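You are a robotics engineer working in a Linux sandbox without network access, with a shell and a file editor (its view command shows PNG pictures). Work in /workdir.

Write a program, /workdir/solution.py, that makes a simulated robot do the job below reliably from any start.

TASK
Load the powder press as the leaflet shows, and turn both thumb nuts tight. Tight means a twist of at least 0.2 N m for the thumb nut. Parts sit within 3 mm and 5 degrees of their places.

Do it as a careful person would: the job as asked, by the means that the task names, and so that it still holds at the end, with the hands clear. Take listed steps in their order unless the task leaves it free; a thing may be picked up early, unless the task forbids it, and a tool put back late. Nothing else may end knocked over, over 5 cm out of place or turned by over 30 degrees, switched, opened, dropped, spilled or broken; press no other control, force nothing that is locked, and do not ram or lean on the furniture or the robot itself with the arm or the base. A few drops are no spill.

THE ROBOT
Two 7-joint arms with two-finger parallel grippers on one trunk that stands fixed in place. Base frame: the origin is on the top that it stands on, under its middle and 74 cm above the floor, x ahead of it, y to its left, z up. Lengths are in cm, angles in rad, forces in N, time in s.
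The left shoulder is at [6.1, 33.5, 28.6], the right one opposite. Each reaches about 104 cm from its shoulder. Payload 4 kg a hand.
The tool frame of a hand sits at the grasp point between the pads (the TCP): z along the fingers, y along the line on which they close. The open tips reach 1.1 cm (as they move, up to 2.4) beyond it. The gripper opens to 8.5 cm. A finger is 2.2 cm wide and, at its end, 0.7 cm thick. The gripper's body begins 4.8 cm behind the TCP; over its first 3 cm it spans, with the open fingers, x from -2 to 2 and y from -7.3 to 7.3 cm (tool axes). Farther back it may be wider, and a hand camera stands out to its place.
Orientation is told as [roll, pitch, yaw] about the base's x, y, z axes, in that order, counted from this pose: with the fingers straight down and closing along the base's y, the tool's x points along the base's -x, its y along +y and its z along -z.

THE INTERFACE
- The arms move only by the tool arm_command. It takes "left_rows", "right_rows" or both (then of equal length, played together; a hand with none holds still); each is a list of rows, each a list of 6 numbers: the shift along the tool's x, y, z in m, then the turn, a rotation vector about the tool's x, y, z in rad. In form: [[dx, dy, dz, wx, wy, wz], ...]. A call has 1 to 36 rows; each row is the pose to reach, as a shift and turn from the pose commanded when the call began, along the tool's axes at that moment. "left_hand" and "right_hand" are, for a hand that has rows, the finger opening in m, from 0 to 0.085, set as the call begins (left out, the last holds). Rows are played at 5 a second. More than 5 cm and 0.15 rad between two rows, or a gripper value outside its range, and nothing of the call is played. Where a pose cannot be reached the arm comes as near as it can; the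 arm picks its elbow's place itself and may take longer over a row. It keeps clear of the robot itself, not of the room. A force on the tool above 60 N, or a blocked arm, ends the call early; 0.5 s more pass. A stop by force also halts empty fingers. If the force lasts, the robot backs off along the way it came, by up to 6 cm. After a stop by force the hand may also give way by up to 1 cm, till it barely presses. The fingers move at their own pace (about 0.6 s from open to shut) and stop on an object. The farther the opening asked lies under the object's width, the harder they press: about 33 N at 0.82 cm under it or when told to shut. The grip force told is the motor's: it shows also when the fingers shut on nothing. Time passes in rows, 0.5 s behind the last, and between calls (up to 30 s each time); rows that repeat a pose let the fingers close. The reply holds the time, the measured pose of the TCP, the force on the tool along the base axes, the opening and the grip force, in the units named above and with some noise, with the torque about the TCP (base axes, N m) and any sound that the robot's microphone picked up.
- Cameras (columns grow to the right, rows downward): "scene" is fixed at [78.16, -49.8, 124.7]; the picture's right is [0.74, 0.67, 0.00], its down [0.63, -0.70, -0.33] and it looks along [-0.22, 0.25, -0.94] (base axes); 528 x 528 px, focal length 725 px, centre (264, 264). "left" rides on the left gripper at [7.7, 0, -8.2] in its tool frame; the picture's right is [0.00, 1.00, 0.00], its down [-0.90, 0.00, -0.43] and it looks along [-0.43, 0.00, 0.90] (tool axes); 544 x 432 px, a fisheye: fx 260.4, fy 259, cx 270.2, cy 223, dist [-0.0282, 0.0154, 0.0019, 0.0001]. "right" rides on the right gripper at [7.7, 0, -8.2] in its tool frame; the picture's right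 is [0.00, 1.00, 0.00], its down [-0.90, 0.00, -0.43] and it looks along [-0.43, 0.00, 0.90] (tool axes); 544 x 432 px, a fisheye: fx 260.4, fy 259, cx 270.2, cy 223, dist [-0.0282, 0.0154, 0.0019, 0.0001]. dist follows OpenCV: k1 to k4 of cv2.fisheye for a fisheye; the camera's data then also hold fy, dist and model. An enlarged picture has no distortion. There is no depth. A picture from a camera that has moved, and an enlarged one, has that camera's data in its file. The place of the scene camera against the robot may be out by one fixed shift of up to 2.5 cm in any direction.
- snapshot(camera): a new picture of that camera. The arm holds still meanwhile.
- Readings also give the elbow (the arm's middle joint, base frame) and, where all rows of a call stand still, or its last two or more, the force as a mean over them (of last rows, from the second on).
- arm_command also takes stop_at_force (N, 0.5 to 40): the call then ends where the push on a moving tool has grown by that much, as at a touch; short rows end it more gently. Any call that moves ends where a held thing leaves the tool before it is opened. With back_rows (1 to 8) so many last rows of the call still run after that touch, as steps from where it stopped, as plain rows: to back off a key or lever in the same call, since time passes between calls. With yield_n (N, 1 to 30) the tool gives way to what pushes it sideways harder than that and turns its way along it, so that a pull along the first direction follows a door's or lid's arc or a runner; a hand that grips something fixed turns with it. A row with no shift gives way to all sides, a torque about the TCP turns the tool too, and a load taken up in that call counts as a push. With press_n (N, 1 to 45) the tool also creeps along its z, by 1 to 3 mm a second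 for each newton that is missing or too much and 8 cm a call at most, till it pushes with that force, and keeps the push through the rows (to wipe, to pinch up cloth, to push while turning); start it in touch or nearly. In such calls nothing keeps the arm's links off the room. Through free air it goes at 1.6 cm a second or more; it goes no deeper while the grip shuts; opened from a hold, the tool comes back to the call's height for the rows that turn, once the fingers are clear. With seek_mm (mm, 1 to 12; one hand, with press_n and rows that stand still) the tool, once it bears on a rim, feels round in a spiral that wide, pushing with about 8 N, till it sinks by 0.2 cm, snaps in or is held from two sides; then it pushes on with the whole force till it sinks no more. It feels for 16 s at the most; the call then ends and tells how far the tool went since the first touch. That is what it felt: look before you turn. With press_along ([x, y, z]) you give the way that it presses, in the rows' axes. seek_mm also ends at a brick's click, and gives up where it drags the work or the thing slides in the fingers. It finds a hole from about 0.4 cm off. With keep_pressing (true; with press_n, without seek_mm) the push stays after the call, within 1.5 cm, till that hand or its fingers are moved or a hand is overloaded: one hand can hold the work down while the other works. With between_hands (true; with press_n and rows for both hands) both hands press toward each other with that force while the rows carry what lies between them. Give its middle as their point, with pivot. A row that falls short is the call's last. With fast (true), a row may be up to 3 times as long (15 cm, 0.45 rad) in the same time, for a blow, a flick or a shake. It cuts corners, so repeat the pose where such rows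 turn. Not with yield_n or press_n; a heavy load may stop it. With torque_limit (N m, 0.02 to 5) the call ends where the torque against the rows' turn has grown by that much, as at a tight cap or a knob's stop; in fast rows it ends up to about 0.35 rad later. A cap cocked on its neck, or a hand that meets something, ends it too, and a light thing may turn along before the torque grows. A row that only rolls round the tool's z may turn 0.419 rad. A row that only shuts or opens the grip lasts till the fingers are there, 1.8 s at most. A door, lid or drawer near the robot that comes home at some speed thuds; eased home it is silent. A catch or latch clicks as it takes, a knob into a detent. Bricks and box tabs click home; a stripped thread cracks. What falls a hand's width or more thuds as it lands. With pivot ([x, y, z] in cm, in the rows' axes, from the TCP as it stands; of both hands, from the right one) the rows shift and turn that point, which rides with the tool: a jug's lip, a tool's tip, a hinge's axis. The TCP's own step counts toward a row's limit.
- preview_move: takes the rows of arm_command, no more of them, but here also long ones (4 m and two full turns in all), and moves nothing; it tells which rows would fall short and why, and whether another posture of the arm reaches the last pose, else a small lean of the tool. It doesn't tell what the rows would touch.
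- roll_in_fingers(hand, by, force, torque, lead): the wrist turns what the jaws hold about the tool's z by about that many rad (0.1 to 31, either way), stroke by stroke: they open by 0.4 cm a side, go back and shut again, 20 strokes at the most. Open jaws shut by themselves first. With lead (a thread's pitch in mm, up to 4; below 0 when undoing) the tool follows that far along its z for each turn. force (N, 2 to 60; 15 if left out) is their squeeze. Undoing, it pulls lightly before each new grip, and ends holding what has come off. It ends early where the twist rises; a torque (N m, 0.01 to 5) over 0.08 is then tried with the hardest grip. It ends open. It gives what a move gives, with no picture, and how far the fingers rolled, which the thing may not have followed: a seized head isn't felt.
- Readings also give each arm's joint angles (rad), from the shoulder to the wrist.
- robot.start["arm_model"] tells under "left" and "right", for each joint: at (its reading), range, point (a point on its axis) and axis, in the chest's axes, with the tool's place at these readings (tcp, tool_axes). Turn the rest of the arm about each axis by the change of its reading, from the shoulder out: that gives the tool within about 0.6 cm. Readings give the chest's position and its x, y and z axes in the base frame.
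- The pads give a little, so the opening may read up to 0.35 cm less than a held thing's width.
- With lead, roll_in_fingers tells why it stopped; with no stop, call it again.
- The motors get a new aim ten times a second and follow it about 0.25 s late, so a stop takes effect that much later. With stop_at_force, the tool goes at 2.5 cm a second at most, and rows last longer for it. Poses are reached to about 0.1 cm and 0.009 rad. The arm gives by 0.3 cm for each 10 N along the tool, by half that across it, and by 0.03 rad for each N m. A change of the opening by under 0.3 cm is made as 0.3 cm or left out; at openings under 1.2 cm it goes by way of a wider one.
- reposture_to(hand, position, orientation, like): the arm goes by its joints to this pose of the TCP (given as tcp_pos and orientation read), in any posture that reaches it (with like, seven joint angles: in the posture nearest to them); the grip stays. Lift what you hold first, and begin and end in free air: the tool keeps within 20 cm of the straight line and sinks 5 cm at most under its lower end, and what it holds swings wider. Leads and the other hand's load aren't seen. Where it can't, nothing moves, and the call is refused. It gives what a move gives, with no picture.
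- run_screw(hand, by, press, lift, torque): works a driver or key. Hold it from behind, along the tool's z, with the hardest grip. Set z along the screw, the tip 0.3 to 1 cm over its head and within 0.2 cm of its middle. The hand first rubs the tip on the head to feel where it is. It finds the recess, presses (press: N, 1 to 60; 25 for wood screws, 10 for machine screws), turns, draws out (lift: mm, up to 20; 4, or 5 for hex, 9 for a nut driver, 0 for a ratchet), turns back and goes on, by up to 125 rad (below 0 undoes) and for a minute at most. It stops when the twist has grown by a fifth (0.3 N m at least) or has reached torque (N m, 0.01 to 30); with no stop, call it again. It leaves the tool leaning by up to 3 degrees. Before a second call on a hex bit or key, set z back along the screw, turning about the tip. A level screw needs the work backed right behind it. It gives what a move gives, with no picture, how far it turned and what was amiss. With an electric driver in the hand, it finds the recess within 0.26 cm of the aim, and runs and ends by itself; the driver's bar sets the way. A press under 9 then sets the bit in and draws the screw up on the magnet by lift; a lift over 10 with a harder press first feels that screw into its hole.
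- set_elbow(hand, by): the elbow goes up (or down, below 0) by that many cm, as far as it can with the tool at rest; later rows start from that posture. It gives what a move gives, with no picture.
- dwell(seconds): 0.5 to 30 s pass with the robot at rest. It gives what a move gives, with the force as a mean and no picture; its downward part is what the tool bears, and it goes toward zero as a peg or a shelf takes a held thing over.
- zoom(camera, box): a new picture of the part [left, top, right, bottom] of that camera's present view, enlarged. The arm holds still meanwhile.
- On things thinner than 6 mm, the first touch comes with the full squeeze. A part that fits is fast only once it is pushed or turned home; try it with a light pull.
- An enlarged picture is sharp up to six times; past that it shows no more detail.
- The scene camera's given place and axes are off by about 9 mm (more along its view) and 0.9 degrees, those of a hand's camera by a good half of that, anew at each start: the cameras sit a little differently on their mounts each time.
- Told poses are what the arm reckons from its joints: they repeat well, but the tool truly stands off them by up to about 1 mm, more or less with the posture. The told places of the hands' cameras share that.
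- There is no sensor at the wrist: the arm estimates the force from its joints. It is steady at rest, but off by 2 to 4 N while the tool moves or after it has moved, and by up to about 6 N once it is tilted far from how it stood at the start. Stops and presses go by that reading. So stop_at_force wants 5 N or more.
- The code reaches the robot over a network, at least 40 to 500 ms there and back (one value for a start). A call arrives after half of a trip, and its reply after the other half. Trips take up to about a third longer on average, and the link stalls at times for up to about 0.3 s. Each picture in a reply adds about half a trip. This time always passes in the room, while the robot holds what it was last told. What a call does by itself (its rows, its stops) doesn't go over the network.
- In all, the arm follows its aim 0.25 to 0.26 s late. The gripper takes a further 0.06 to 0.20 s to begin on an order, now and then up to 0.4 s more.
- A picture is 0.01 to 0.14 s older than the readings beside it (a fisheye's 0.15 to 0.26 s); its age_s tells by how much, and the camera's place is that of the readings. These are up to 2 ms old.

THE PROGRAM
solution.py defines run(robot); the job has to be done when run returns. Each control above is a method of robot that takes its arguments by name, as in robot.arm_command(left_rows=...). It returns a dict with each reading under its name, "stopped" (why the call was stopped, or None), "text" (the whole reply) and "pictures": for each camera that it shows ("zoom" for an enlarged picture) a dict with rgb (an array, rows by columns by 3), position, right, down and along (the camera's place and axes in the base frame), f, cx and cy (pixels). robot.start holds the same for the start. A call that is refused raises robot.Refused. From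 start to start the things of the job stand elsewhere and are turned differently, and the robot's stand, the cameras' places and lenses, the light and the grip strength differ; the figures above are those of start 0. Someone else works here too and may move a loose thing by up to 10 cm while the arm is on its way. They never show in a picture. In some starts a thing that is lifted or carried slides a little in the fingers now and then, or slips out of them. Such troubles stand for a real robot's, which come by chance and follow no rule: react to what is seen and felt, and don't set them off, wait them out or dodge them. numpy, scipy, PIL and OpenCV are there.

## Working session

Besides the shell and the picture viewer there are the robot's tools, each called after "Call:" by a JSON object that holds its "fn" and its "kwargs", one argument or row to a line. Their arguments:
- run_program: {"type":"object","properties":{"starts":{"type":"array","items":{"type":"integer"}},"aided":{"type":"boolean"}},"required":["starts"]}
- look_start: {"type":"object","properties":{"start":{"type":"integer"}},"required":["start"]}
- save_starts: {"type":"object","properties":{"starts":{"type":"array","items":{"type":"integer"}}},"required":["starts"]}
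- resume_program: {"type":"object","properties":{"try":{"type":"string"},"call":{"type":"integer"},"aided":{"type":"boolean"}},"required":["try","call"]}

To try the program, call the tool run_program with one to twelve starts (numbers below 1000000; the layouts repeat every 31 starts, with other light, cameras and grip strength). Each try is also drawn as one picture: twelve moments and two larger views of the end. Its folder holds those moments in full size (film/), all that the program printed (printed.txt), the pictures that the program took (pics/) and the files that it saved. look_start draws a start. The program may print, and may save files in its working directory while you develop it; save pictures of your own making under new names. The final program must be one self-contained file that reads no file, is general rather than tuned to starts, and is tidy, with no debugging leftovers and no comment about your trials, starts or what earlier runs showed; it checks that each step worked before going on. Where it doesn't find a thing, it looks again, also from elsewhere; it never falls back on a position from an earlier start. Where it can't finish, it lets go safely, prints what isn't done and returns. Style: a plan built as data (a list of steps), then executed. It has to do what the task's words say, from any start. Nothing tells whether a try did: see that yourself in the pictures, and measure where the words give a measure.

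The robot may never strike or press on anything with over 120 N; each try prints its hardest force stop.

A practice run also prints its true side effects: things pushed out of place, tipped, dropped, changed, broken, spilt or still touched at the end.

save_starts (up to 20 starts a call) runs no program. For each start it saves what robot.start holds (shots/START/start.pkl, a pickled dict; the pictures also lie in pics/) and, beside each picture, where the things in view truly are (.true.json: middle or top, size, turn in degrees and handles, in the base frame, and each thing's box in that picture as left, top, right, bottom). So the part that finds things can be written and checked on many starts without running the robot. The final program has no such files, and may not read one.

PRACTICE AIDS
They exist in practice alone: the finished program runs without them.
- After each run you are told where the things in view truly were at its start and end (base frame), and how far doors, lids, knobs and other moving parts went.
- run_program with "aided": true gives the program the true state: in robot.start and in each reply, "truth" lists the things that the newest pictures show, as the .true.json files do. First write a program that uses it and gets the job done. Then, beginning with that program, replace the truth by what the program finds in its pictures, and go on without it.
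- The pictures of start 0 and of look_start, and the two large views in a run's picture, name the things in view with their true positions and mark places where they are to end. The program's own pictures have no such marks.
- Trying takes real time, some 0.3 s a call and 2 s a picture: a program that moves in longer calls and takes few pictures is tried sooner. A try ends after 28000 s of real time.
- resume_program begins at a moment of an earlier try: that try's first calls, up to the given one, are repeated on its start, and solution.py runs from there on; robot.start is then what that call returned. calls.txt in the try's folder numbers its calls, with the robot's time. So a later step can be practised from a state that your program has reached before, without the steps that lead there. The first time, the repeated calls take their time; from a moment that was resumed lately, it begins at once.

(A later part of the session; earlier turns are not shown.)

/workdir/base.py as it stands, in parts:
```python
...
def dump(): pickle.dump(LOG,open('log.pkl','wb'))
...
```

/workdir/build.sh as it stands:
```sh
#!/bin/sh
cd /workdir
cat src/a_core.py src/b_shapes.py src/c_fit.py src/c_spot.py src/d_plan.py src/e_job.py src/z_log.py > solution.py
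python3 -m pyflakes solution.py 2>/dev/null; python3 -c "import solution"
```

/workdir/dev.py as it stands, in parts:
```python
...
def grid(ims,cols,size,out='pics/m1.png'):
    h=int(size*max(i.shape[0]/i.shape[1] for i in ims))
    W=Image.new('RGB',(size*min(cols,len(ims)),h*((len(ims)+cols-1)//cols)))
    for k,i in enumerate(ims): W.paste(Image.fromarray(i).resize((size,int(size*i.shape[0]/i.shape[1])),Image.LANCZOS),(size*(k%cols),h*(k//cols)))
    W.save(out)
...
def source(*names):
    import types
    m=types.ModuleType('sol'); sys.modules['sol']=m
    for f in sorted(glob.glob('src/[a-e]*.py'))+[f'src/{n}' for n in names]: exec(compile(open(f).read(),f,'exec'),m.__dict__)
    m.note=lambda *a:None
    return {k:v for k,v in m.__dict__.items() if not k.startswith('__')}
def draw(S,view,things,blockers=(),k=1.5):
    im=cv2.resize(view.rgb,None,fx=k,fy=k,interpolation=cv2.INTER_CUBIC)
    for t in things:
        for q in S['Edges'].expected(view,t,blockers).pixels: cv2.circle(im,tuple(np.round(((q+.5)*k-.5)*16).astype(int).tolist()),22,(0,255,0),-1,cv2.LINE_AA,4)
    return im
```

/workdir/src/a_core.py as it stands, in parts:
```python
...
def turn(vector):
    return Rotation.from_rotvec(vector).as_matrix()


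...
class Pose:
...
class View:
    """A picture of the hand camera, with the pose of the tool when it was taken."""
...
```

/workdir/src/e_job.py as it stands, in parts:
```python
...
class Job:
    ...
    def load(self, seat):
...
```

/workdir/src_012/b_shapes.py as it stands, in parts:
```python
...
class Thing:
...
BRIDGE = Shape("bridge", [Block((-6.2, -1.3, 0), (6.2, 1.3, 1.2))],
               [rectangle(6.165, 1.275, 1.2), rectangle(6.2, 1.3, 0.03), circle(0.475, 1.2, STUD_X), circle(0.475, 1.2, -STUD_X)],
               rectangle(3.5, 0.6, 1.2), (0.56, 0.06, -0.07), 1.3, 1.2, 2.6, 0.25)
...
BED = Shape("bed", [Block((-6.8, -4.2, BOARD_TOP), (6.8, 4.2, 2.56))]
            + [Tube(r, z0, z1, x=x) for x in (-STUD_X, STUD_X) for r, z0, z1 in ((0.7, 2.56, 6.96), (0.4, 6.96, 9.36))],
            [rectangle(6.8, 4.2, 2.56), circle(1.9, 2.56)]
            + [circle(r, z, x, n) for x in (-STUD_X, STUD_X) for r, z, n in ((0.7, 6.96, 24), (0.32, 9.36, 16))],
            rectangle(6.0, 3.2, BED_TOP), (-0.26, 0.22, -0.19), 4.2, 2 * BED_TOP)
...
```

```bash
cd /workdir && python3 - <<'E'
import pickle, glob, numpy as np
for r in sorted(glob.glob('runs/012_*')+glob.glob('runs/013_*')):
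    log=pickle.load(open(r+'/log.pkl','rb'))
    truth=None; out=[]; rolled=0; ff=None
    for i,e in enumerate(log):
        if e[0]!='note':
            if e[2].get('truth'): truth=e[2]['truth']
            if e[2].get('right_finger_force',0)>15: ff=e[2]['right_finger_force']
            continue
        a=e[1]
        if a[0]=='roll': rolled+=a[2]
        if a[0]=='twist': tw=a[2]
        if a[0]=='inspect' and a[1]=='nut':
            p=a[-1][0]; n=min([t for t in truth if 'nut' in t['name']],key=lambda t:np.linalg.norm(np.array(t['centre'][:2])-p[:2]))
            if n['centre'][2]>9.2: y0=n['yaw']; rolled=0; out.append(f'| z{n["centre"][2]}')
            else: out.append(f'{(y0-n["yaw"]+180)%360-180:.0f} (r{rolled:.2f} m{np.mean(tw):.2f})')
    print(r[5:],ff,*out)
print(n)
E
```

```text
012_start0 33.2 | z9.7 14 (r37.58 m0.21) | z9.7 16 (r37.86 m0.42)
012_start10 42.9 | z9.7 17 (r37.58 m0.31) | z9.7 18 (r37.86 m0.49)
012_start2 23.9 | z9.7 11 (r37.58 m0.23) 13 (r37.59 m0.25) | z9.7 13 (r38.03 m0.27)
012_start25 43.6 | z9.7 18 (r37.58 m0.31) | z9.7 17 (r38.10 m0.43)
012_start5 42.5
012_start6 38.4 | z9.7 16 (r37.58 m0.25) | z9.7 19 (r37.86 m0.38)
013_start5 42.7 | z9.7 15 (r37.58 m0.29) | z9.7 18 (r37.86 m0.26)
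013_start66 29.7 | z9.7 12 (r40.74 m0.20) | z9.7 14 (r38.10 m0.17)
013_start71 21.1 | z9.7 13 (r41.73 m0.18) 14 (r45.55 m0.14) | z9.7 12 (r38.22 m0.14) 14 (r41.57 m0.18)
013_start73 29.8 | z9.7 14 (r38.26 m0.22) | z9.7 14 (r37.84 m0.14) 16 (r37.86 m0.22) 18 (r37.89 m0.23)
013_start76 35.6 | z9.7 15 (r37.58 m0.21) | z9.7 16 (r37.84 m0.22)
013_start77 34.0 | z9.7 16 (r37.40 m0.30) | z9.7 17 (r37.66 m0.37)
013_start81 24.9 | z9.7 12 (r37.58 m0.18) 13 (r37.87 m0.16) 15 (r38.78 m0.19) 16 (r39.08 m0.19) 17 (r42.10 m0.21) | z9.7 12 (r38.03 m0.20)
013_start82 28.8 | z9.7 11 (r38.10 m0.32) | z9.7 15 (r41.22 m0.19) 16 (r41.87 m0.17)
013_start88 37.1 | z9.7 17 (r37.58 m0.33) | z9.7 18 (r37.84 m0.30)
013_start90 29.9 | z9.7 12 (r37.40 m0.18) | z9.7 14 (r37.87 m0.23)
013_start91 32.1 | z9.7 12 (r37.58 m0.22) | z9.7 13 (r38.10 m0.19)
013_start92 35.3 | z9.7 15 (r37.58 m0.25) | z9.7 16 (r37.84 m0.27)
{'name': 'thumb nut', 'centre': [55.1, -14.3, 8.9], 'size': [3.0, 3.0, 1.5], 'yaw': 157.0, 'tilt': 0, 'foot_top_z': [8.2, 9.7]}
```

```bash
cd /workdir && cat > t12.py <<'E'
import pickle, glob, numpy as np, sys
rows=[]
for r in sorted(sum([glob.glob(f'runs/{a}_*') for a in sys.argv[1:]],[])):
    log=pickle.load(open(r+'/log.pkl','rb'))
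    truth=None; ff=None; k=0
    for i,e in enumerate(log):
        if e[0]!='note':
            if e[2].get('truth'): truth=e[2]['truth']
            if e[2].get('right_finger_force',0)>15: ff=e[2]['right_finger_force']
            continue
        a=e[1]
        if a[0]=='twist':
            tw=a[2]; seq=[x[2] for x in log[i-len(tw):i]]
            w=np.array([x['right_grip_width'] for x in seq]); f=np.array([x['right_finger_force'] for x in seq]); idle=a[1]
        if a[0]=='inspect' and a[1]=='nut':
            p=a[-1][0]; n=min([t for t in truth if 'nut' in t['name']],key=lambda t:np.linalg.norm(np.array(t['centre'][:2])-p[:2]))
            if n['centre'][2]>9.2: y0=n['yaw']; k=0
            else: rows.append((r[5:],ff,(y0-n["yaw"]+180)%360-180,k,tw,w,idle)); k+=1
pickle.dump(rows,open('tw.pkl','wb'))
E
python3 t12.py 012 013; python3 - <<'E'
import pickle, numpy as np
import matplotlib; matplotlib.use('Agg'); import matplotlib.pyplot as plt
rows=pickle.load(open('/workdir/tw.pkl','rb'))
full=[r for r in rows if len(r[4])==26]
t=np.arange(26)*.05
fr=np.arange(4,40,.5); P=[]
for f in fr:
    A=np.c_[np.ones(26),np.cos(f*t),np.sin(f*t)]
    P.append(np.mean([np.hypot(*np.linalg.lstsq(A,r[4],rcond=None)[0][1:]) for r in full]))
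fig,ax=plt.subplots(2,2,figsize=(14,10)); ax=ax.ravel()
ax[0].plot(fr,P)
A=np.c_[np.ones(26),np.cos(16*t),np.sin(16*t)]
X=[]
for r in full:
    c=np.linalg.lstsq(A,r[4],rcond=None)[0]; ph=np.arctan2(c[2],c[1])
    ax[1].plot((16*t-ph+np.pi)%(2*np.pi),r[4]/r[1]*30,'.',ms=3); X.append((r[1],r[2],r[3],c[0],np.hypot(*c[1:])))
X=np.array(X)
ax[2].scatter(X[:,1],X[:,3]+X[:,4],c=X[:,2]); ax[2].set_xlabel('angle'); ax[2].set_ylabel('peak'); ax[2].grid()
ax[3].scatter(X[:,0],X[:,3]+X[:,4],c=X[:,2]);ax[3].scatter(X[:,0],X[:,3],marker='x'); ax[3].set_xlabel('grip'); ax[3].grid()
plt.savefig('/workdir/pics/m1.png',dpi=80)
print(full[3][5],full[3][4])
E
```

```text
Traceback (most recent call last):
  File "<stdin>", line 2, in <module>
ModuleNotFoundError: No module named 'matplotlib'
```

View /workdir/pics/m1.png

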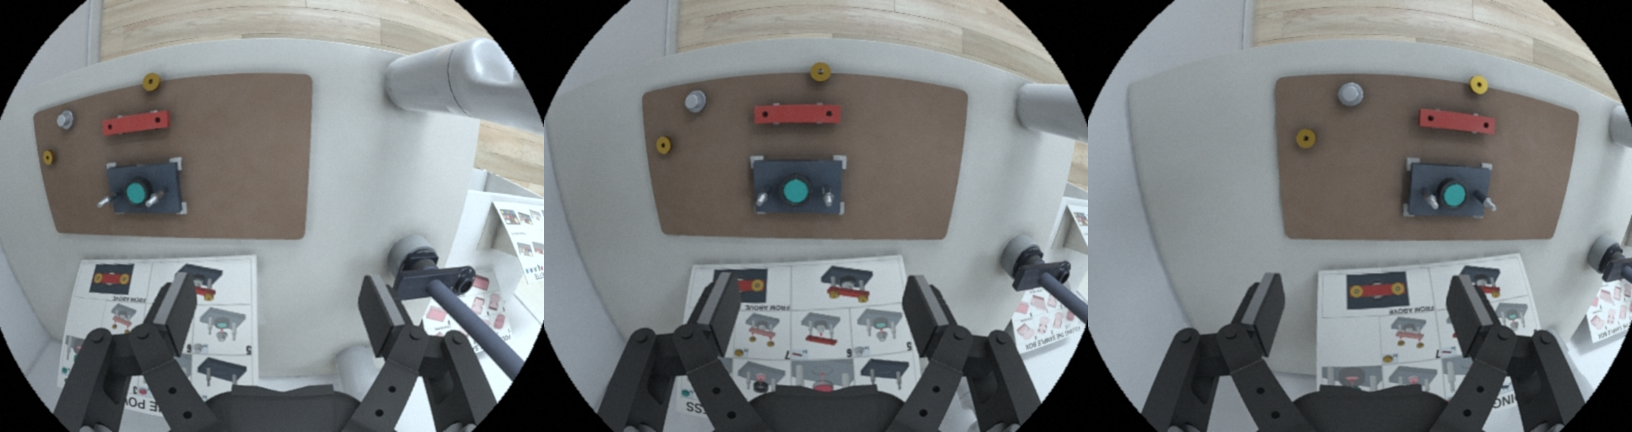

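```bash
cd /workdir && python3 - <<'E'
import pickle, numpy as np
np.set_printoptions(precision=2,suppress=True,linewidth=200)
rows=pickle.load(open('/workdir/tw.pkl','rb'))
full=[r for r in rows if len(r[4])==26]
t=np.arange(26)*.05
fr=np.arange(4,36,2); P=[]
for f in fr:
    A=np.c_[np.ones(26),np.cos(f*t),np.sin(f*t)]
    P.append(np.mean([np.hypot(*np.linalg.lstsq(A,r[4],rcond=None)[0][1:]) for r in full]))
print(fr);print(np.array(P))
A=np.c_[np.ones(26),np.cos(16*t),np.sin(16*t)]
for r in sorted(full,key=lambda r:r[1]):
    c=np.linalg.lstsq(A,r[4],rcond=None)[0]; ph=np.arctan2(c[2],c[1])
    print(r[0],'grip',r[1],'ang',r[2],'k',r[3],f'mean {c[0]:.2f} amp {np.hypot(*c[1:]):.2f} ph {ph:.1f} idle {r[6]:.2f} res {np.std(r[4]-A@c):.2f} w {r[5].mean():.2f} {np.ptp(r[5]):.2f}')
E
```

```text
[ 4  6  8 10 12 14 16 18 20 22 24 26 28 30 32 34]
[0.05 0.05 0.05 0.04 0.04 0.08 0.09 0.06 0.03 0.04 0.04 0.03 0.03 0.03 0.03 0.02]
013_start71 grip 20.6 ang 12.0 k 0 mean 0.14 amp 0.09 ph 1.1 idle -0.10 res 0.09 w 2.97 0.10
013_start71 grip 21.1 ang 14.0 k 1 mean 0.17 amp 0.06 ph 1.5 idle -0.11 res 0.09 w 2.97 0.07
013_start71 grip 21.2 ang 13.0 k 0 mean 0.19 amp 0.08 ph 2.8 idle -0.17 res 0.06 w 2.95 0.10
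013_start71 grip 21.5 ang 14.0 k 1 mean 0.15 amp 0.09 ph -2.2 idle -0.13 res 0.09 w 2.97 0.10
012_start2 grip 23.5 ang 11.0 k 0 mean 0.23 amp 0.07 ph -1.1 idle -0.14 res 0.12 w 2.97 0.08
012_start2 grip 23.7 ang 13.0 k 1 mean 0.25 amp 0.11 ph -1.0 idle -0.15 res 0.08 w 2.98 0.04
012_start2 grip 23.9 ang 13.0 k 0 mean 0.28 amp 0.08 ph -3.1 idle -0.08 res 0.06 w 2.98 0.04
013_start81 grip 24.6 ang 16.0 k 3 mean 0.19 amp 0.07 ph -1.3 idle 0.14 res 0.07 w 2.98 0.10
013_start81 grip 24.7 ang 15.0 k 2 mean 0.19 amp 0.05 ph -1.5 idle 0.11 res 0.06 w 2.97 0.10
013_start81 grip 24.8 ang 13.0 k 1 mean 0.17 amp 0.08 ph -1.9 idle 0.12 res 0.05 w 2.98 0.07
013_start81 grip 24.8 ang 17.0 k 4 mean 0.20 amp 0.06 ph -0.7 idle 0.13 res 0.07 w 2.97 0.10
013_start81 grip 24.9 ang 12.0 k 0 mean 0.19 amp 0.06 ph -2.7 idle 0.13 res 0.06 w 2.98 0.07
013_start81 grip 24.9 ang 12.0 k 0 mean 0.20 amp 0.07 ph -2.7 idle 0.15 res 0.09 w 2.98 0.07
013_start82 grip 28.6 ang 15.0 k 0 mean 0.18 amp 0.08 ph -0.4 idle -0.02 res 0.09 w 2.97 0.07
013_start82 grip 28.8 ang 16.0 k 1 mean 0.16 amp 0.11 ph -0.4 idle -0.02 res 0.10 w 2.97 0.04
013_start73 grip 29.1 ang 16.0 k 1 mean 0.22 amp 0.06 ph 2.7 idle 0.16 res 0.07 w 2.97 0.03
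013_start90 grip 29.6 ang 12.0 k 0 mean 0.18 amp 0.12 ph 2.4 idle 0.05 res 0.10 w 2.97 0.03
013_start66 grip 29.7 ang 14.0 k 0 mean 0.17 amp 0.08 ph 0.4 idle 0.10 res 0.08 w 2.98 0.10
013_start73 grip 29.8 ang 18.0 k 2 mean 0.23 amp 0.09 ph 2.9 idle 0.08 res 0.07 w 2.97 0.06
013_start73 grip 29.9 ang 14.0 k 0 mean 0.14 amp 0.12 ph 1.2 idle 0.20 res 0.06 w 2.97 0.06
013_start90 grip 29.9 ang 14.0 k 0 mean 0.24 amp 0.10 ph -1.9 idle 0.01 res 0.08 w 2.97 0.03
013_start66 grip 30.0 ang 12.0 k 0 mean 0.20 amp 0.13 ph 2.7 idle 0.15 res 0.09 w 2.98 0.10
013_start73 grip 30.1 ang 14.0 k 0 mean 0.22 amp 0.08 ph 1.3 idle 0.09 res 0.09 w 2.97 0.06
013_start91 grip 31.6 ang 12.0 k 0 mean 0.22 amp 0.07 ph -0.8 idle -0.09 res 0.08 w 2.98 0.08
013_start91 grip 32.1 ang 13.0 k 0 mean 0.20 amp 0.11 ph -2.3 idle -0.07 res 0.06 w 2.98 0.08
012_start0 grip 32.4 ang 14.0 k 0 mean 0.20 amp 0.17 ph -0.3 idle 0.02 res 0.08 w 2.98 0.04
013_start77 grip 33.9 ang 16.0 k 0 mean 0.31 amp 0.11 ph -1.8 idle 0.07 res 0.06 w 2.97 0.10
013_start92 grip 35.3 ang 16.0 k 0 mean 0.27 amp 0.10 ph 1.8 idle -0.01 res 0.09 w 2.98 0.04
013_start76 grip 35.6 ang 16.0 k 0 mean 0.22 amp 0.07 ph -1.1 idle 0.02 res 0.10 w 2.97 0.07
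013_start92 grip 35.7 ang 15.0 k 0 mean 0.24 amp 0.12 ph -0.4 idle -0.02 res 0.08 w 2.98 0.04
013_start76 grip 36.2 ang 15.0 k 0 mean 0.21 amp 0.07 ph -1.7 idle -0.00 res 0.11 w 2.97 0.07
013_start88 grip 37.1 ang 18.0 k 0 mean 0.30 amp 0.08 ph -0.8 idle -0.01 res 0.06 w 2.98 0.06
012_start6 grip 39.2 ang 16.0 k 0 mean 0.26 amp 0.15 ph -2.1 idle -0.08 res 0.07 w 2.97 0.08
013_start5 grip 42.7 ang 18.0 k 0 mean 0.25 amp 0.13 ph -0.0 idle -0.10 res 0.09 w 2.99 0.04
012_start25 grip 44.0 ang 18.0 k 0 mean 0.30 amp 0.12 ph 0.4 idle 0.04 res 0.08 w 2.97 0.08
```

```bash
cd /workdir && grep -E "roll|twist" runs/013_start5/notes.txt | cut -c1-120; grep -E "roll|twist" runs/013_start71/notes.txt | cut -c1-120; cat > x1.py <<'E'
import numpy as np
def run(robot):
    def yaw():
        o=robot.zoom(camera='right',box=[180,180,360,360]); p=last['right_tcp_pos']
        n=min([t for t in o['truth'] if 'nut' in t['name']],key=lambda t:np.linalg.norm(np.array(t['centre'][:2])-p[:2]))
        return n['yaw']
    def spin(a,n=1,**k):
        nonlocal last
        last=robot.arm_command(right_rows=[[0,0,0,0,0,a*(i+1)/n] for i in range(n)],**k); return last['right_ft_torque'][2]
    def grip(w):
        nonlocal last
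        last=robot.arm_command(right_rows=[[0]*6]*4,right_hand=w)
    last=robot.roll_in_fingers(hand='right',by=6.1,force=20,lead=1.25)
    print(last['stopped'],last['right_orientation'],last['right_joint angles'][6],yaw())
    grip(0.04)
    j=last['right_joint angles'][6]
    spin(-1.0-j,12)
    for rep in range(3):
        grip(0)
        for k in range(13):
            t=[spin(0.025) for _ in range(3)]
            print(f"{yaw():.0f}:{np.mean(t):.2f}",end=' ')
        print()
        t=[spin(-0.05) for _ in range(6)]; print('undo',t,yaw())
        spin(-0.6,5); print(yaw())
        grip(0.04); spin(0.3,3)
E
cp x1.py solution.py
```

```text
 332  537.0 roll None 15.359 [ 45.734 -14.132  11.408] (np.float64(6.129175307092918), array([-0.004, -0.01 ,  0.   ]))
 333  608.4 roll None 15.708 [ 45.744 -14.122  11.078] (np.float64(6.122195307266253), array([-0.01 ,  0.004,  0.   ]))
 334  657.3 roll the twist at the wrist rose to the torque asked for 6.510 [ 45.714 -14.072  10.908] (np.float64(2.42699
 361  682.6 twist -0.057 [0.087 0.157 0.187 0.267 0.307 0.327 0.317 0.177 0.277 0.307 0.367 0.417 0.567]
 410  810.8 roll None 15.184 [ 54.956 -14.146  11.412] (np.float64(0.01605500101291879), array([ 0.011, -0.01 ,  0.   ])
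 411  882.8 roll None 15.708 [ 54.966 -14.136  11.162] (np.float64(0.004964999355407507), array([-0.014, -0.005,  0.   ]
 412  932.6 roll the twist at the wrist rose to the torque asked for 6.964 [ 54.996 -14.146  11.042] (np.float64(3.40618
 452  970.8 twist -0.095 [ 0.465  0.285  0.325  0.275  0.095  0.225  0.345  0.385  0.395  0.285  0.105  0.265 -0.065  0.
 398  630.6 roll None 15.359 [ 41.012 -14.203  11.291] (np.float64(6.131209307499589), array([ 0.011, -0.006,  0.   ]))
 399  702.3 roll None 15.708 [ 40.892 -14.123  10.811] (np.float64(6.121155306757082), array([-0.007, -0.011,  0.   ]))
 400  780.7 roll None 10.629 [ 40.912 -14.133  10.611] (np.float64(1.0489999999999995), array([-0.009, -0.016,  0.   ]))
 401  792.4 roll the twist at the wrist rose to the torque asked for 0.035 [ 40.882 -14.173  10.591] (np.float64(0.82098
 441  830.0 twist -0.173 [0.243 0.153 0.213 0.213 0.323 0.073 0.113 0.013 0.093 0.053 0.163 0.213 0.283 0.283 0.183 0.12
 450  883.1 roll the twist at the wrist rose to the torque asked for 3.822 [ 40.866 -14.161  11.078] (np.float64(2.75700
 490  918.1 twist -0.128 [-0.032 -0.052  0.078  0.058  0.408  0.338  0.208  0.138  0.088  0.068 -0.032  0.128  0.228  0.
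 571 1097.3 roll None 15.359 [ 50.128 -14.267  11.44 ] (np.float64(6.124149306744586), array([ 0.01 ,  0.006, -0.   ]))
 572 1156.9 roll None 12.566 [ 50.278 -14.307  11.16 ] (np.float64(6.124122305725326), array([ 0.015,  0.007, -0.   ]))
 573 1223.0 roll the twist at the wrist rose to the torque asked for 10.297 [ 50.208 -14.267  10.92 ] (np.float64(2.9829
 613 1257.9 twist -0.099 [ 0.199  0.019  0.149  0.179  0.009  0.039  0.129  0.239  0.309  0.279  0.139  0.179  0.119  0.
 622 1305.2 roll it turns too hard, or the strokes slip, at about 0.28 N m 3.351 [ 50.237 -14.227  11.095] (np.float64(2
 662 1340.2 twist -0.107 [ 0.107  0.207  0.267  0.177  0.157  0.017 -0.023  0.197  0.337  0.397  0.177  0.187  0.257  0.
```

Call:
{"fn": "resume_program", "kwargs": {
  "try": "013_start5",
  "call": 333,
  "aided": true
}}

```text
start 5: the program ran to its end; ended at 798 s after 196 calls; force stops 0; side effects: none; picture: runs/014_start5/film.png
truly, at the start (base frame, cm): blush powder pan middle [39.1, -16.7, 1.3], turned -30.0 degrees; guide ring middle [35.4, -23.9, 1.8], turned 83.0 degrees; pressing tile middle [24.3, -11.3, 1.4], turned 71.0 degrees; plunger middle [49.6, -5.0, 2.0], turned -179.0 degrees; press bridge middle [55.7, -25.6, 2.2], turned -177.0 degrees; thumb nut middle [49.6, -34.6, 0.8], turned 96.0 degrees; thumb nut middle [73.0, -21.6, 1.6], turned -104.0 degrees; press leaflet middle [51.2, 10.3, 13.3], turned -1.0 degrees; press bed middle [50.5, -14.2, 5.1], turned 0.0 degrees; brown work board middle [50.5, -18.2, 0.9], turned 0.0 degrees
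truly, at the end (base frame, cm): blush powder pan middle [49.7, -15.1, 3.1], turned -54.0 degrees; guide ring middle [49.6, -15.1, 3.9], turned 57.0 degrees; pressing tile middle [49.6, -15.0, 4.2], turned 45.0 degrees; plunger middle [49.6, -14.8, 6.1], turned 158.0 degrees; press bridge middle [49.5, -15.2, 7.9], turned -178.0 degrees; thumb nut middle [44.9, -15.5, 9.1], turned 81.0 degrees; thumb nut middle [72.5, -22.2, 1.6], turned -102.0 degrees; press bed middle [49.6, -15.2, 5.4], turned 2.0 degrees; brown work board middle [49.9, -19.3, 0.9], turned 1.0 degrees; press leaflet middle [51.2, 10.3, 13.3], turned -1.0 degrees
None [0.0, 0.0, 0.023] -2.934 15.0
15:0.10 15:-0.02 14:-0.12 14:-0.11 13:-0.05 13:0.01 12:-0.07 12:-0.02 11:0.02 10:-0.05 10:-0.09 9:-0.12 7:-0.15 
undo [-0.05, -0.23, -0.06, -0.26, -0.19, -0.22] 24.0
59.0
49:0.17 45:0.08 40:0.17 35:0.26 23:0.05 24:-0.06 24:-0.08 24:-0.01 25:-0.13 25:0.03 25:-0.02 24:0.07 32:0.07 
undo [0.09, -0.13, 0.0, 0.06, 0.08, 0.12] 34.0
81.0
81:-0.01 81:-0.04 81:-0.06 81:-0.09 81:-0.02 81:-0.03 81:-0.05 81:-0.13 81:-0.01 81:0.01 81:-0.11 81:-0.05 81:-0.01 
undo [-0.03, -0.04, -0.04, -0.17, -0.06, 0.08] 81.0
81.0
```

```bash
cd /workdir && sed -i 's/spin(-1.0-j,12)/spin(j+0.3,20); print(last["right_joint angles"][6],last["right_tcp_pos"])/' x1.py && cp x1.py solution.py
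```

```text
(no output)
```

Call:
{"fn": "resume_program", "kwargs": {
  "try": "013_start5",
  "call": 333,
  "aided": true
}}

```text
start 5: the program ran to its end; ended at 801 s after 196 calls; force stops 0; side effects: none; picture: runs/015_start5/film.png
truly, at the start (base frame, cm): blush powder pan middle [39.1, -16.7, 1.3], turned -30.0 degrees; guide ring middle [35.4, -23.9, 1.8], turned 83.0 degrees; pressing tile middle [24.3, -11.3, 1.4], turned 71.0 degrees; plunger middle [49.6, -5.0, 2.0], turned -179.0 degrees; press bridge middle [55.7, -25.6, 2.2], turned -177.0 degrees; thumb nut middle [49.6, -34.6, 0.8], turned 96.0 degrees; thumb nut middle [73.0, -21.6, 1.6], turned -104.0 degrees; press leaflet middle [51.2, 10.3, 13.3], turned -1.0 degrees; press bed middle [50.5, -14.2, 5.1], turned 0.0 degrees; brown work board middle [50.5, -18.2, 0.9], turned 0.0 degrees
truly, at the end (base frame, cm): blush powder pan middle [50.5, -14.2, 2.8], turned -59.0 degrees; guide ring middle [50.5, -14.2, 3.6], turned 54.0 degrees; pressing tile middle [50.6, -14.2, 3.9], turned 40.0 degrees; plunger middle [50.5, -14.1, 5.7], turned 152.0 degrees; press bridge middle [50.4, -14.2, 7.6], turned 179.0 degrees; thumb nut middle [45.8, -14.2, 9.0], turned 28.0 degrees; thumb nut middle [73.0, -21.6, 1.6], turned -104.0 degrees; press bed middle [50.4, -14.2, 5.1], turned -1.0 degrees; brown work board middle [50.5, -18.2, 0.9], turned 0.0 degrees; press leaflet middle [51.2, 10.3, 13.3], turned -1.0 degrees
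None [0.0, 0.0, 0.023] -2.934 15.0
-0.799 [45.73, -14.12, 10.97]
11:-0.05 6:-0.04 2:0.03 -2:-0.08 -6:0.01 -11:0.05 -14:0.15 -18:0.17 -20:0.21 -21:0.11 -21:0.02 -21:0.15 -23:0.22 
undo [-0.31, -0.41, -0.22, -0.24, -0.1, -0.26] -10.0
25.0
21:-0.08 17:0.02 12:-0.03 8:-0.08 4:0.00 0:-0.04 -5:0.02 -9:0.02 -12:-0.07 -16:0.03 -19:0.20 -22:0.24 -24:0.34 
undo [-0.24, -0.31, -0.32, -0.19, -0.13, -0.08] -12.0
22.0
18:-0.03 14:-0.08 10:0.00 5:-0.04 1:-0.10 -3:0.04 -8:0.01 -12:-0.05 -15:-0.00 -17:-0.02 -17:0.07 -19:0.15 -22:0.19 
undo [-0.37, -0.19, -0.27, -0.18, -0.11, -0.06] -7.0
28.0
```

```bash
cd /workdir && ./build.sh; for s in 5 71 76 82; do echo "== $s"; grep -B5 -A12 "held thing left" runs/013_start$s/notes.txt | grep -v -E "last look|step" | sed 's/np.float64//; s/array//' | cut -c1-150; done; grep -B8 -A5 seek runs/013_start5/notes.txt | cut -c1-170
```

```text
== 5
 215  306.2 grip bridge [ 55.876 -25.548   4.262] ((3.190310207441394), ([-0.007,  0.125,  0.   ])) 3.800 0.069
 223  319.8 feel bridge [-0.004  0.015  2.655] [-0.001 -0.001 -1.   ] [-0.005  0.015 -0.009] 0.865 2.590
 226  323.5 feel bridge [-0.008  0.018  2.64 ] [-0.    -0.002 -1.   ] [-0.004  0.004 -0.015] 0.832 2.590
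 226  323.5 carry 13.740 []
 227  326.2 trouble put the bridge over the studs stopped in row 6 (right hand): the held thing left the tool; the comma
 234  333.5 measure bridge [ 50.983 -12.708   6.263] 0.329 0.472 False
 240  341.2 measure plunger [ 50.466 -14.076   4.509] 0.004 0.824 True
 255  363.1 measure bridge [ 55.385 -25.567   1.694] 0.127 0.933 True
 255  363.1 grip bridge [ 55.717 -25.558   4.294] ((3.1854361713494797), ([-0.003,  0.127,  0.   ])) 3.800 0.069
 263  376.4 feel bridge [0.003 0.025 2.633] [-0.    -0.006 -1.   ] [0.009 0.029 0.018] 0.909 2.590
 266  380.1 feel bridge [-0.01   0.028  2.646] [ 0.001 -0.007 -1.   ] [-0.013  0.003  0.013] 0.920 2.590
 266  380.1 carry 13.746 []
 269  385.0 feel bridge [-0.009  0.032  2.645] [ 0.001 -0.007 -1.   ] [ 0.001  0.004 -0.001] 0.886 2.590
 270  385.0 bed [ 0.106  0.005 -0.001] 0.001 0.887
 270  385.0 line up [ 0.055  0.023 -1.336] 1.353
== 71
 289  413.3 grip nut [ 71.863 -17.18    3.665] ((3.141592653589793), ([ 0.01 ,  0.014, -0.   ])) 4.176 0.009
 297  426.3 feel nut [-0.029 -0.002  2.753] [-0.004  0.007 -1.   ] [-0.005 -0.     0.016] 0.868 3.010
 300  429.9 feel nut [ 0.002 -0.001  2.724] [-0.009  0.007 -1.   ] [ 0.031  0.001 -0.029] 0.815 3.010
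 300  429.9 carry 13.823 []
 301  433.2 trouble put the first nut on its stud stopped in row 10 (right hand): the held thing left the tool; the comm
 308  441.1 measure nut [ 40.592 -14.158   6.8  ] 0.283 0.458 False
 314  447.8 measure bridge [ 45.739 -14.144   7.086] 0.017 0.858 True
 329  470.2 measure nut [ 68.733 -16.793   0.856] 0.015 0.791 True
 329  470.2 grip nut [ 68.772 -16.806   3.649] ((3.141592653589793), ([ 0.005,  0.014, -0.   ])) 4.174 0.007
 337  482.8 feel nut [-0.009  0.001  2.824] [-0.002  0.002 -1.   ] [0.008 0.002 0.036] 0.856 3.010
 340  486.4 feel nut [-0.057  0.009  2.881] [ 0.002 -0.003 -1.   ] [-0.048  0.008  0.057] 0.862 3.010
 340  486.4 carry 13.981 []
 341  488.6 trouble put the first nut on its stud stopped in row 4 (right hand): the held thing left the tool; the comma
 348  496.7 measure nut [ 40.608 -14.135   6.771] 0.274 0.436 False
 354  503.4 measure bridge [ 45.719 -14.13    7.1  ] 0.019 0.872 True
 369  525.6 measure nut [ 68.713 -17.078   0.867] 0.008 0.920 True
 369  525.6 grip nut [ 68.734 -17.088   3.66 ] ((3.141592653589793), ([ 0.004,  0.007, -0.   ])) 4.176 0.004
 377  537.8 feel nut [-0.02   0.003  2.799] [ 0.005  0.002 -1.   ] [0.053 0.007 0.005] 0.838 3.010
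 380  541.4 feel nut [-0.01   0.004  2.787] [ 0.004  0.001 -1.   ] [ 0.011  0.001 -0.012] 0.837 3.010
 380  541.4 carry 13.887 []
 383  548.4 feel nut [0.045 0.006 2.759] [ 0.001 -0.002 -1.   ] [ 0.054  0.001 -0.028] 0.866 2.940
 384  548.4 bed [-0.026  0.018  0.   ] 0.001 0.896
 384  548.4 line up [-0.124  0.041 -1.367] 1.367
== 76
 215  391.4 grip bridge [ 50.596 -26.503   3.552] ((1.628124535782307), ([-0.011,  0.069,  0.   ])) 3.350 1.597
 223  410.6 feel bridge [ 0.052 -0.085  2.818] [ 0.012  0.067 -0.998] [ 0.002 -0.045  0.012] 0.810 2.650
 226  415.9 feel bridge [ 0.06  -0.084  2.802] [ 0.011  0.067 -0.998] [ 0.008  0.002 -0.016] 0.832 2.650
 226  415.9 carry 13.901 []
 227  419.5 trouble put the bridge over the studs stopped in row 5 (right hand): the held thing left the tool; the comma
 234  431.0 measure bridge [ 51.043 -13.219   7.721] 0.329 0.395 False
 240  441.0 measure plunger [ 50.747 -14.149   4.448] 0.005 0.777 True
 255  469.1 measure bridge [ 50.001 -26.647   0.785] 0.004 0.938 True
 255  469.1 grip bridge [ 50.136 -29.044   3.396] ((1.6271831823408842), ([0., 0., 0.])) 3.800 2.422
 263  489.1 feel bridge [-2.456 -0.011  2.613] [ 0.004  0.    -1.   ] [-0.02  -0.011  0.025] 0.762 2.600
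 266  494.2 feel bridge [-2.424 -0.036  2.579] [ 0.005 -0.001 -1.   ] [ 0.032 -0.025 -0.034] 0.763 2.600
 266  494.2 carry 13.691 []
 269  502.4 feel bridge [-2.39  -0.016  2.797] [-0.067  0.004 -0.998] [0.034 0.02  0.218] 0.856 2.600
 270  502.4 bed [-0.04  -0.014 -0.   ] 0.006 0.819
 270  502.4 line up [ 0.124 -0.014 -1.209] 1.398
== 82
 362  642.0 measure nut [ 79.759 -20.777   0.82 ] 0.004 0.851 True
 362  642.0 grip nut [ 79.412 -20.835   3.587] ((3.272492347489367), ([ 0.026, -0.148,  0.   ])) 4.180 0.588
 370  654.5 feel nut [-0.058  0.018  2.812] [ 0.154 -0.013 -0.988] [ 0.03   0.009 -0.027] 0.903 2.920
 371  656.1 trouble put the second nut on its stud stopped in row 4 (right hand): the held thing left the tool; the comma
 378  664.1 measure nut [ 59.476 -14.276   6.973] 0.397 0.466 False
 384  670.5 measure nut [ 50.834 -14.251   8.187] 0.009 0.939 True
 399  690.1 measure nut [ 79.844 -20.737   0.778] 0.008 0.938 True
 399  690.1 grip nut [ 79.503 -20.796   3.543] ((3.6651914291880914), ([ 0.026, -0.148,  0.   ])) 4.195 1.070
 407  702.5 feel nut [-0.004 -0.013  2.75 ] [ 0.14   0.017 -0.99 ] [ 0.088  0.022 -0.075] 0.904 2.950
 410  705.6 feel nut [-0.022 -0.014  2.772] [ 0.144  0.018 -0.989] [-0.018 -0.002  0.022] 0.882 2.950
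 410  705.6 carry 13.847 [([ 55.461, -22.261,   0.008])]
 413  712.1 feel nut [-0.    -0.018  2.73 ] [ 0.143  0.018 -0.989] [ 0.022 -0.004 -0.042] 0.874 2.950
 414  712.1 bed [-0.028 -0.038 -0.   ] -0.001 0.871
 414  712.1 line up [-0.085  0.021 -1.305] 1.307
 273  388.8 feel bridge [-0.012  0.032  2.651] [ 0.002 -0.008 -1.   ] [-0.003  0.001  0.006] 0.901 2.590
 274  388.8 bed [ 0.032  0.001 -0.001] 0.001 0.883
 274  388.8 line up [ 0.005 -0.04   0.034] 0.050
 276  392.5 lower 6.700 [ 50.535 -14.14    9.276] stopped in row 7 (right hand): the force on the tool changed by as muc [-0.4, -2.0, -1.5]
 279  395.1 feel bridge [-0.025  0.015  2.67 ] [ 0.002 -0.009 -1.   ] [-0.013 -0.018  0.019] 0.896 2.590
 280  395.1 bed [-0.006  0.029 -0.001] 0.001 0.859
 280  395.1 line up [0.063 0.003 0.004] 0.077
 282  399.1 lower 6.700 [ 50.656 -14.115   9.406] stopped in row 6 (right hand): the force on the tool changed by as muc [-1.3, -1.4, 0.6]
 283  405.2 seek stopped in row 4 (right hand): it sank and bears again, or is held fro [ 50.383 -14.121   6.976]
 287  410.0 bed [-0.084 -0.027  0.   ] 0.002 0.787
 288  410.0 inspect bridge [-0.074  0.026  7.   ] [-0.001  0.     1.   ] 0.810 True
 288  410.0 step put the first nut on its stud
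 303  432.1 measure nut [ 49.588 -34.536  -0.054] 0.011 0.898 True
 303  432.1 grip nut [ 49.619 -34.535   2.739] (np.float64(4.4505895925855405), array([-0.   ,  0.011,  0.   ])) 4.175 0.186
```

```bash
cd /workdir && cat > t13.py <<'E'
import pickle, glob, numpy as np, sys, collections
np.set_printoptions(precision=2,suppress=True,linewidth=200)
st=collections.defaultdict(list)
for r in sorted(sum([glob.glob(f'runs/{a}_*') for a in sys.argv[1:]],[])):
    log=pickle.load(open(r+'/log.pkl','rb')); bed=None; lows=[]; tot=np.zeros(3); name=None; qs=[]
    for e in log:
        if e[0]!='note': continue
        a=e[1]
        if a[0]=='calibrated': bed=a[1].copy(); b0=bed.copy()
        if a[0]=='bed' and a[3]>.45: bed=bed+a[1]
        if a[0]=='feel': name=a[1]
        if a[0]=='line up': lined=True
        if a[0]=='rest': lined=False
        if a[0]=='lower' and lined: lows.append((a[2]-bed*[1,1,0],bed-b0))
        if a[0]=='inspect' and lows:
            st[name].append((r[5:],len(lows),lows[0][0],lows[0][1][:2],lows[-1][0],a[2][:2],a[4])); lows=[]
for k,v in st.items():
    print(k,len(v),'retries',sum(x[1]>1 for x in v),'bedshift',np.mean([x[3] for x in v],0),np.std([x[3] for x in v],0),'minq',min(x[6] for x in v))
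    for x in v:
        if x[1]>1 or k=='bridge': print('   ',*x[:6])
E
python3 t13.py 012 013
```

```text
pan 18 retries 1 bedshift [0.   0.01] [0.02 0.02] minq 0.8803498289885616
    013_start91 2 [0.06 0.04 2.49] [-0.03  0.02] [ 0.06 -0.04  2.31] [ 0.04 -0.04]
ring 18 retries 0 bedshift [0. 0.] [0.01 0.01] minq 0.8192079166888289
tile 18 retries 0 bedshift [ 0.01 -0.  ] [0.01 0.02] minq 0.8318536850435743
plunger 18 retries 0 bedshift [ 0.01 -0.  ] [0.01 0.02] minq 0.35457633370495906
bridge 17 retries 3 bedshift [0.08 0.01] [0.06 0.02] minq 0.7890225964833772
    012_start0 1 [-0.03  0.01  7.01] [0.09 0.01] [-0.03  0.01  7.01] [-0.02  0.01]
    012_start10 1 [0.05 0.04 7.04] [0.1  0.02] [0.05 0.04 7.04] [-0.02  0.05]
    012_start2 1 [-0.   -0.04  7.08] [ 0.11 -0.02] [-0.   -0.04  7.08] [-0.04 -0.07]
    012_start25 1 [-0.04  0.04  7.07] [ 0.13 -0.01] [-0.04  0.04  7.07] [-0.03  0.02]
    012_start6 2 [0.02 0.01 7.47] [0.02 0.03] [ 0.08 -0.01  7.07] [ 0.06 -0.01]
    013_start5 2 [-0.05  0.04  9.28] [ 0.17 -0.01] [0.07 0.04 9.41] [-0.07  0.03]
    013_start66 2 [ 0.09 -0.03  9.44] [0.14 0.02] [-0.01  0.05  7.04] [-0.    0.02]
    013_start71 1 [0.01 0.02 7.  ] [0.11 0.01] [0.01 0.02 7.  ] [0.08 0.02]
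    013_start73 1 [-0.01  0.02  7.02] [0.12 0.02] [-0.01  0.02  7.02] [-0.02  0.04]
    013_start76 1 [ 0.01 -0.04  7.05] [-0.01  0.02] [ 0.01 -0.04  7.05] [ 0.   -0.08]
    013_start77 1 [ 0.05 -0.    7.07] [0.01 0.  ] [ 0.05 -0.    7.07] [0.07 0.07]
    013_start81 1 [-0.05  0.01  6.96] [0.01 0.02] [-0.05  0.01  6.96] [-0.02  0.  ]
    013_start82 1 [0.01 0.03 7.04] [ 0.03 -0.  ] [0.01 0.03 7.04] [0.02 0.03]
    013_start88 1 [-0.04  0.02  7.05] [0.11 0.01] [-0.04  0.02  7.05] [0.08 0.04]
    013_start90 1 [-0.05  0.06  7.02] [ 0.14 -0.01] [-0.05  0.06  7.02] [0.02 0.07]
    013_start91 1 [0.03 0.   7.08] [-0.05  0.  ] [0.03 0.   7.08] [-0.04  0.02]
    013_start92 1 [0.04 0.04 7.04] [ 0.15 -0.02] [0.04 0.04 7.04] [-0.02  0.04]
nut 34 retries 0 bedshift [-0.02 -0.01] [0.03 0.02] minq 0.8241843665378015
```

```bash
cd /workdir && cat > t14.py <<'E'
from dev import *
S_=source(); globals().update(S_)
ims=[]
for r,call in (('runs/013_start5',274),('runs/013_start92',0)):
    L=load(r); cal=[a for n,a,o in L if n=='note' and a[0]=='calibrated'][0]; err=Pose(cal[3],turn(cal[4])); bed=Thing(BED,Pose(cal[1],turn(cal[2])))
    k=0;w=8.5;held=None;cnt=0
    for n,a,o in L:
        if o and 'right_grip_width' in o: w=o['right_grip_width']
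        if n=='zoom': v=View(o['pictures']['zoom'],w,err)
        if n=='note' and a[0]=='feel': held=Thing(BRIDGE,Pose(*a[-1])) if a[1]=='bridge' else None
        if n=='note' and a[0]=='bed' and held:
            cnt+=1
            if cnt==2:
                im=draw(S_,v,[bed],[held],k=3); print(im.shape); ims.append(im[:im.shape[0]//2+100, 300:-300]); break
grid(ims,2,800)
E
python3 t14.py
```

```text
(1632, 1632, 3)
(1632, 1632, 3)
```

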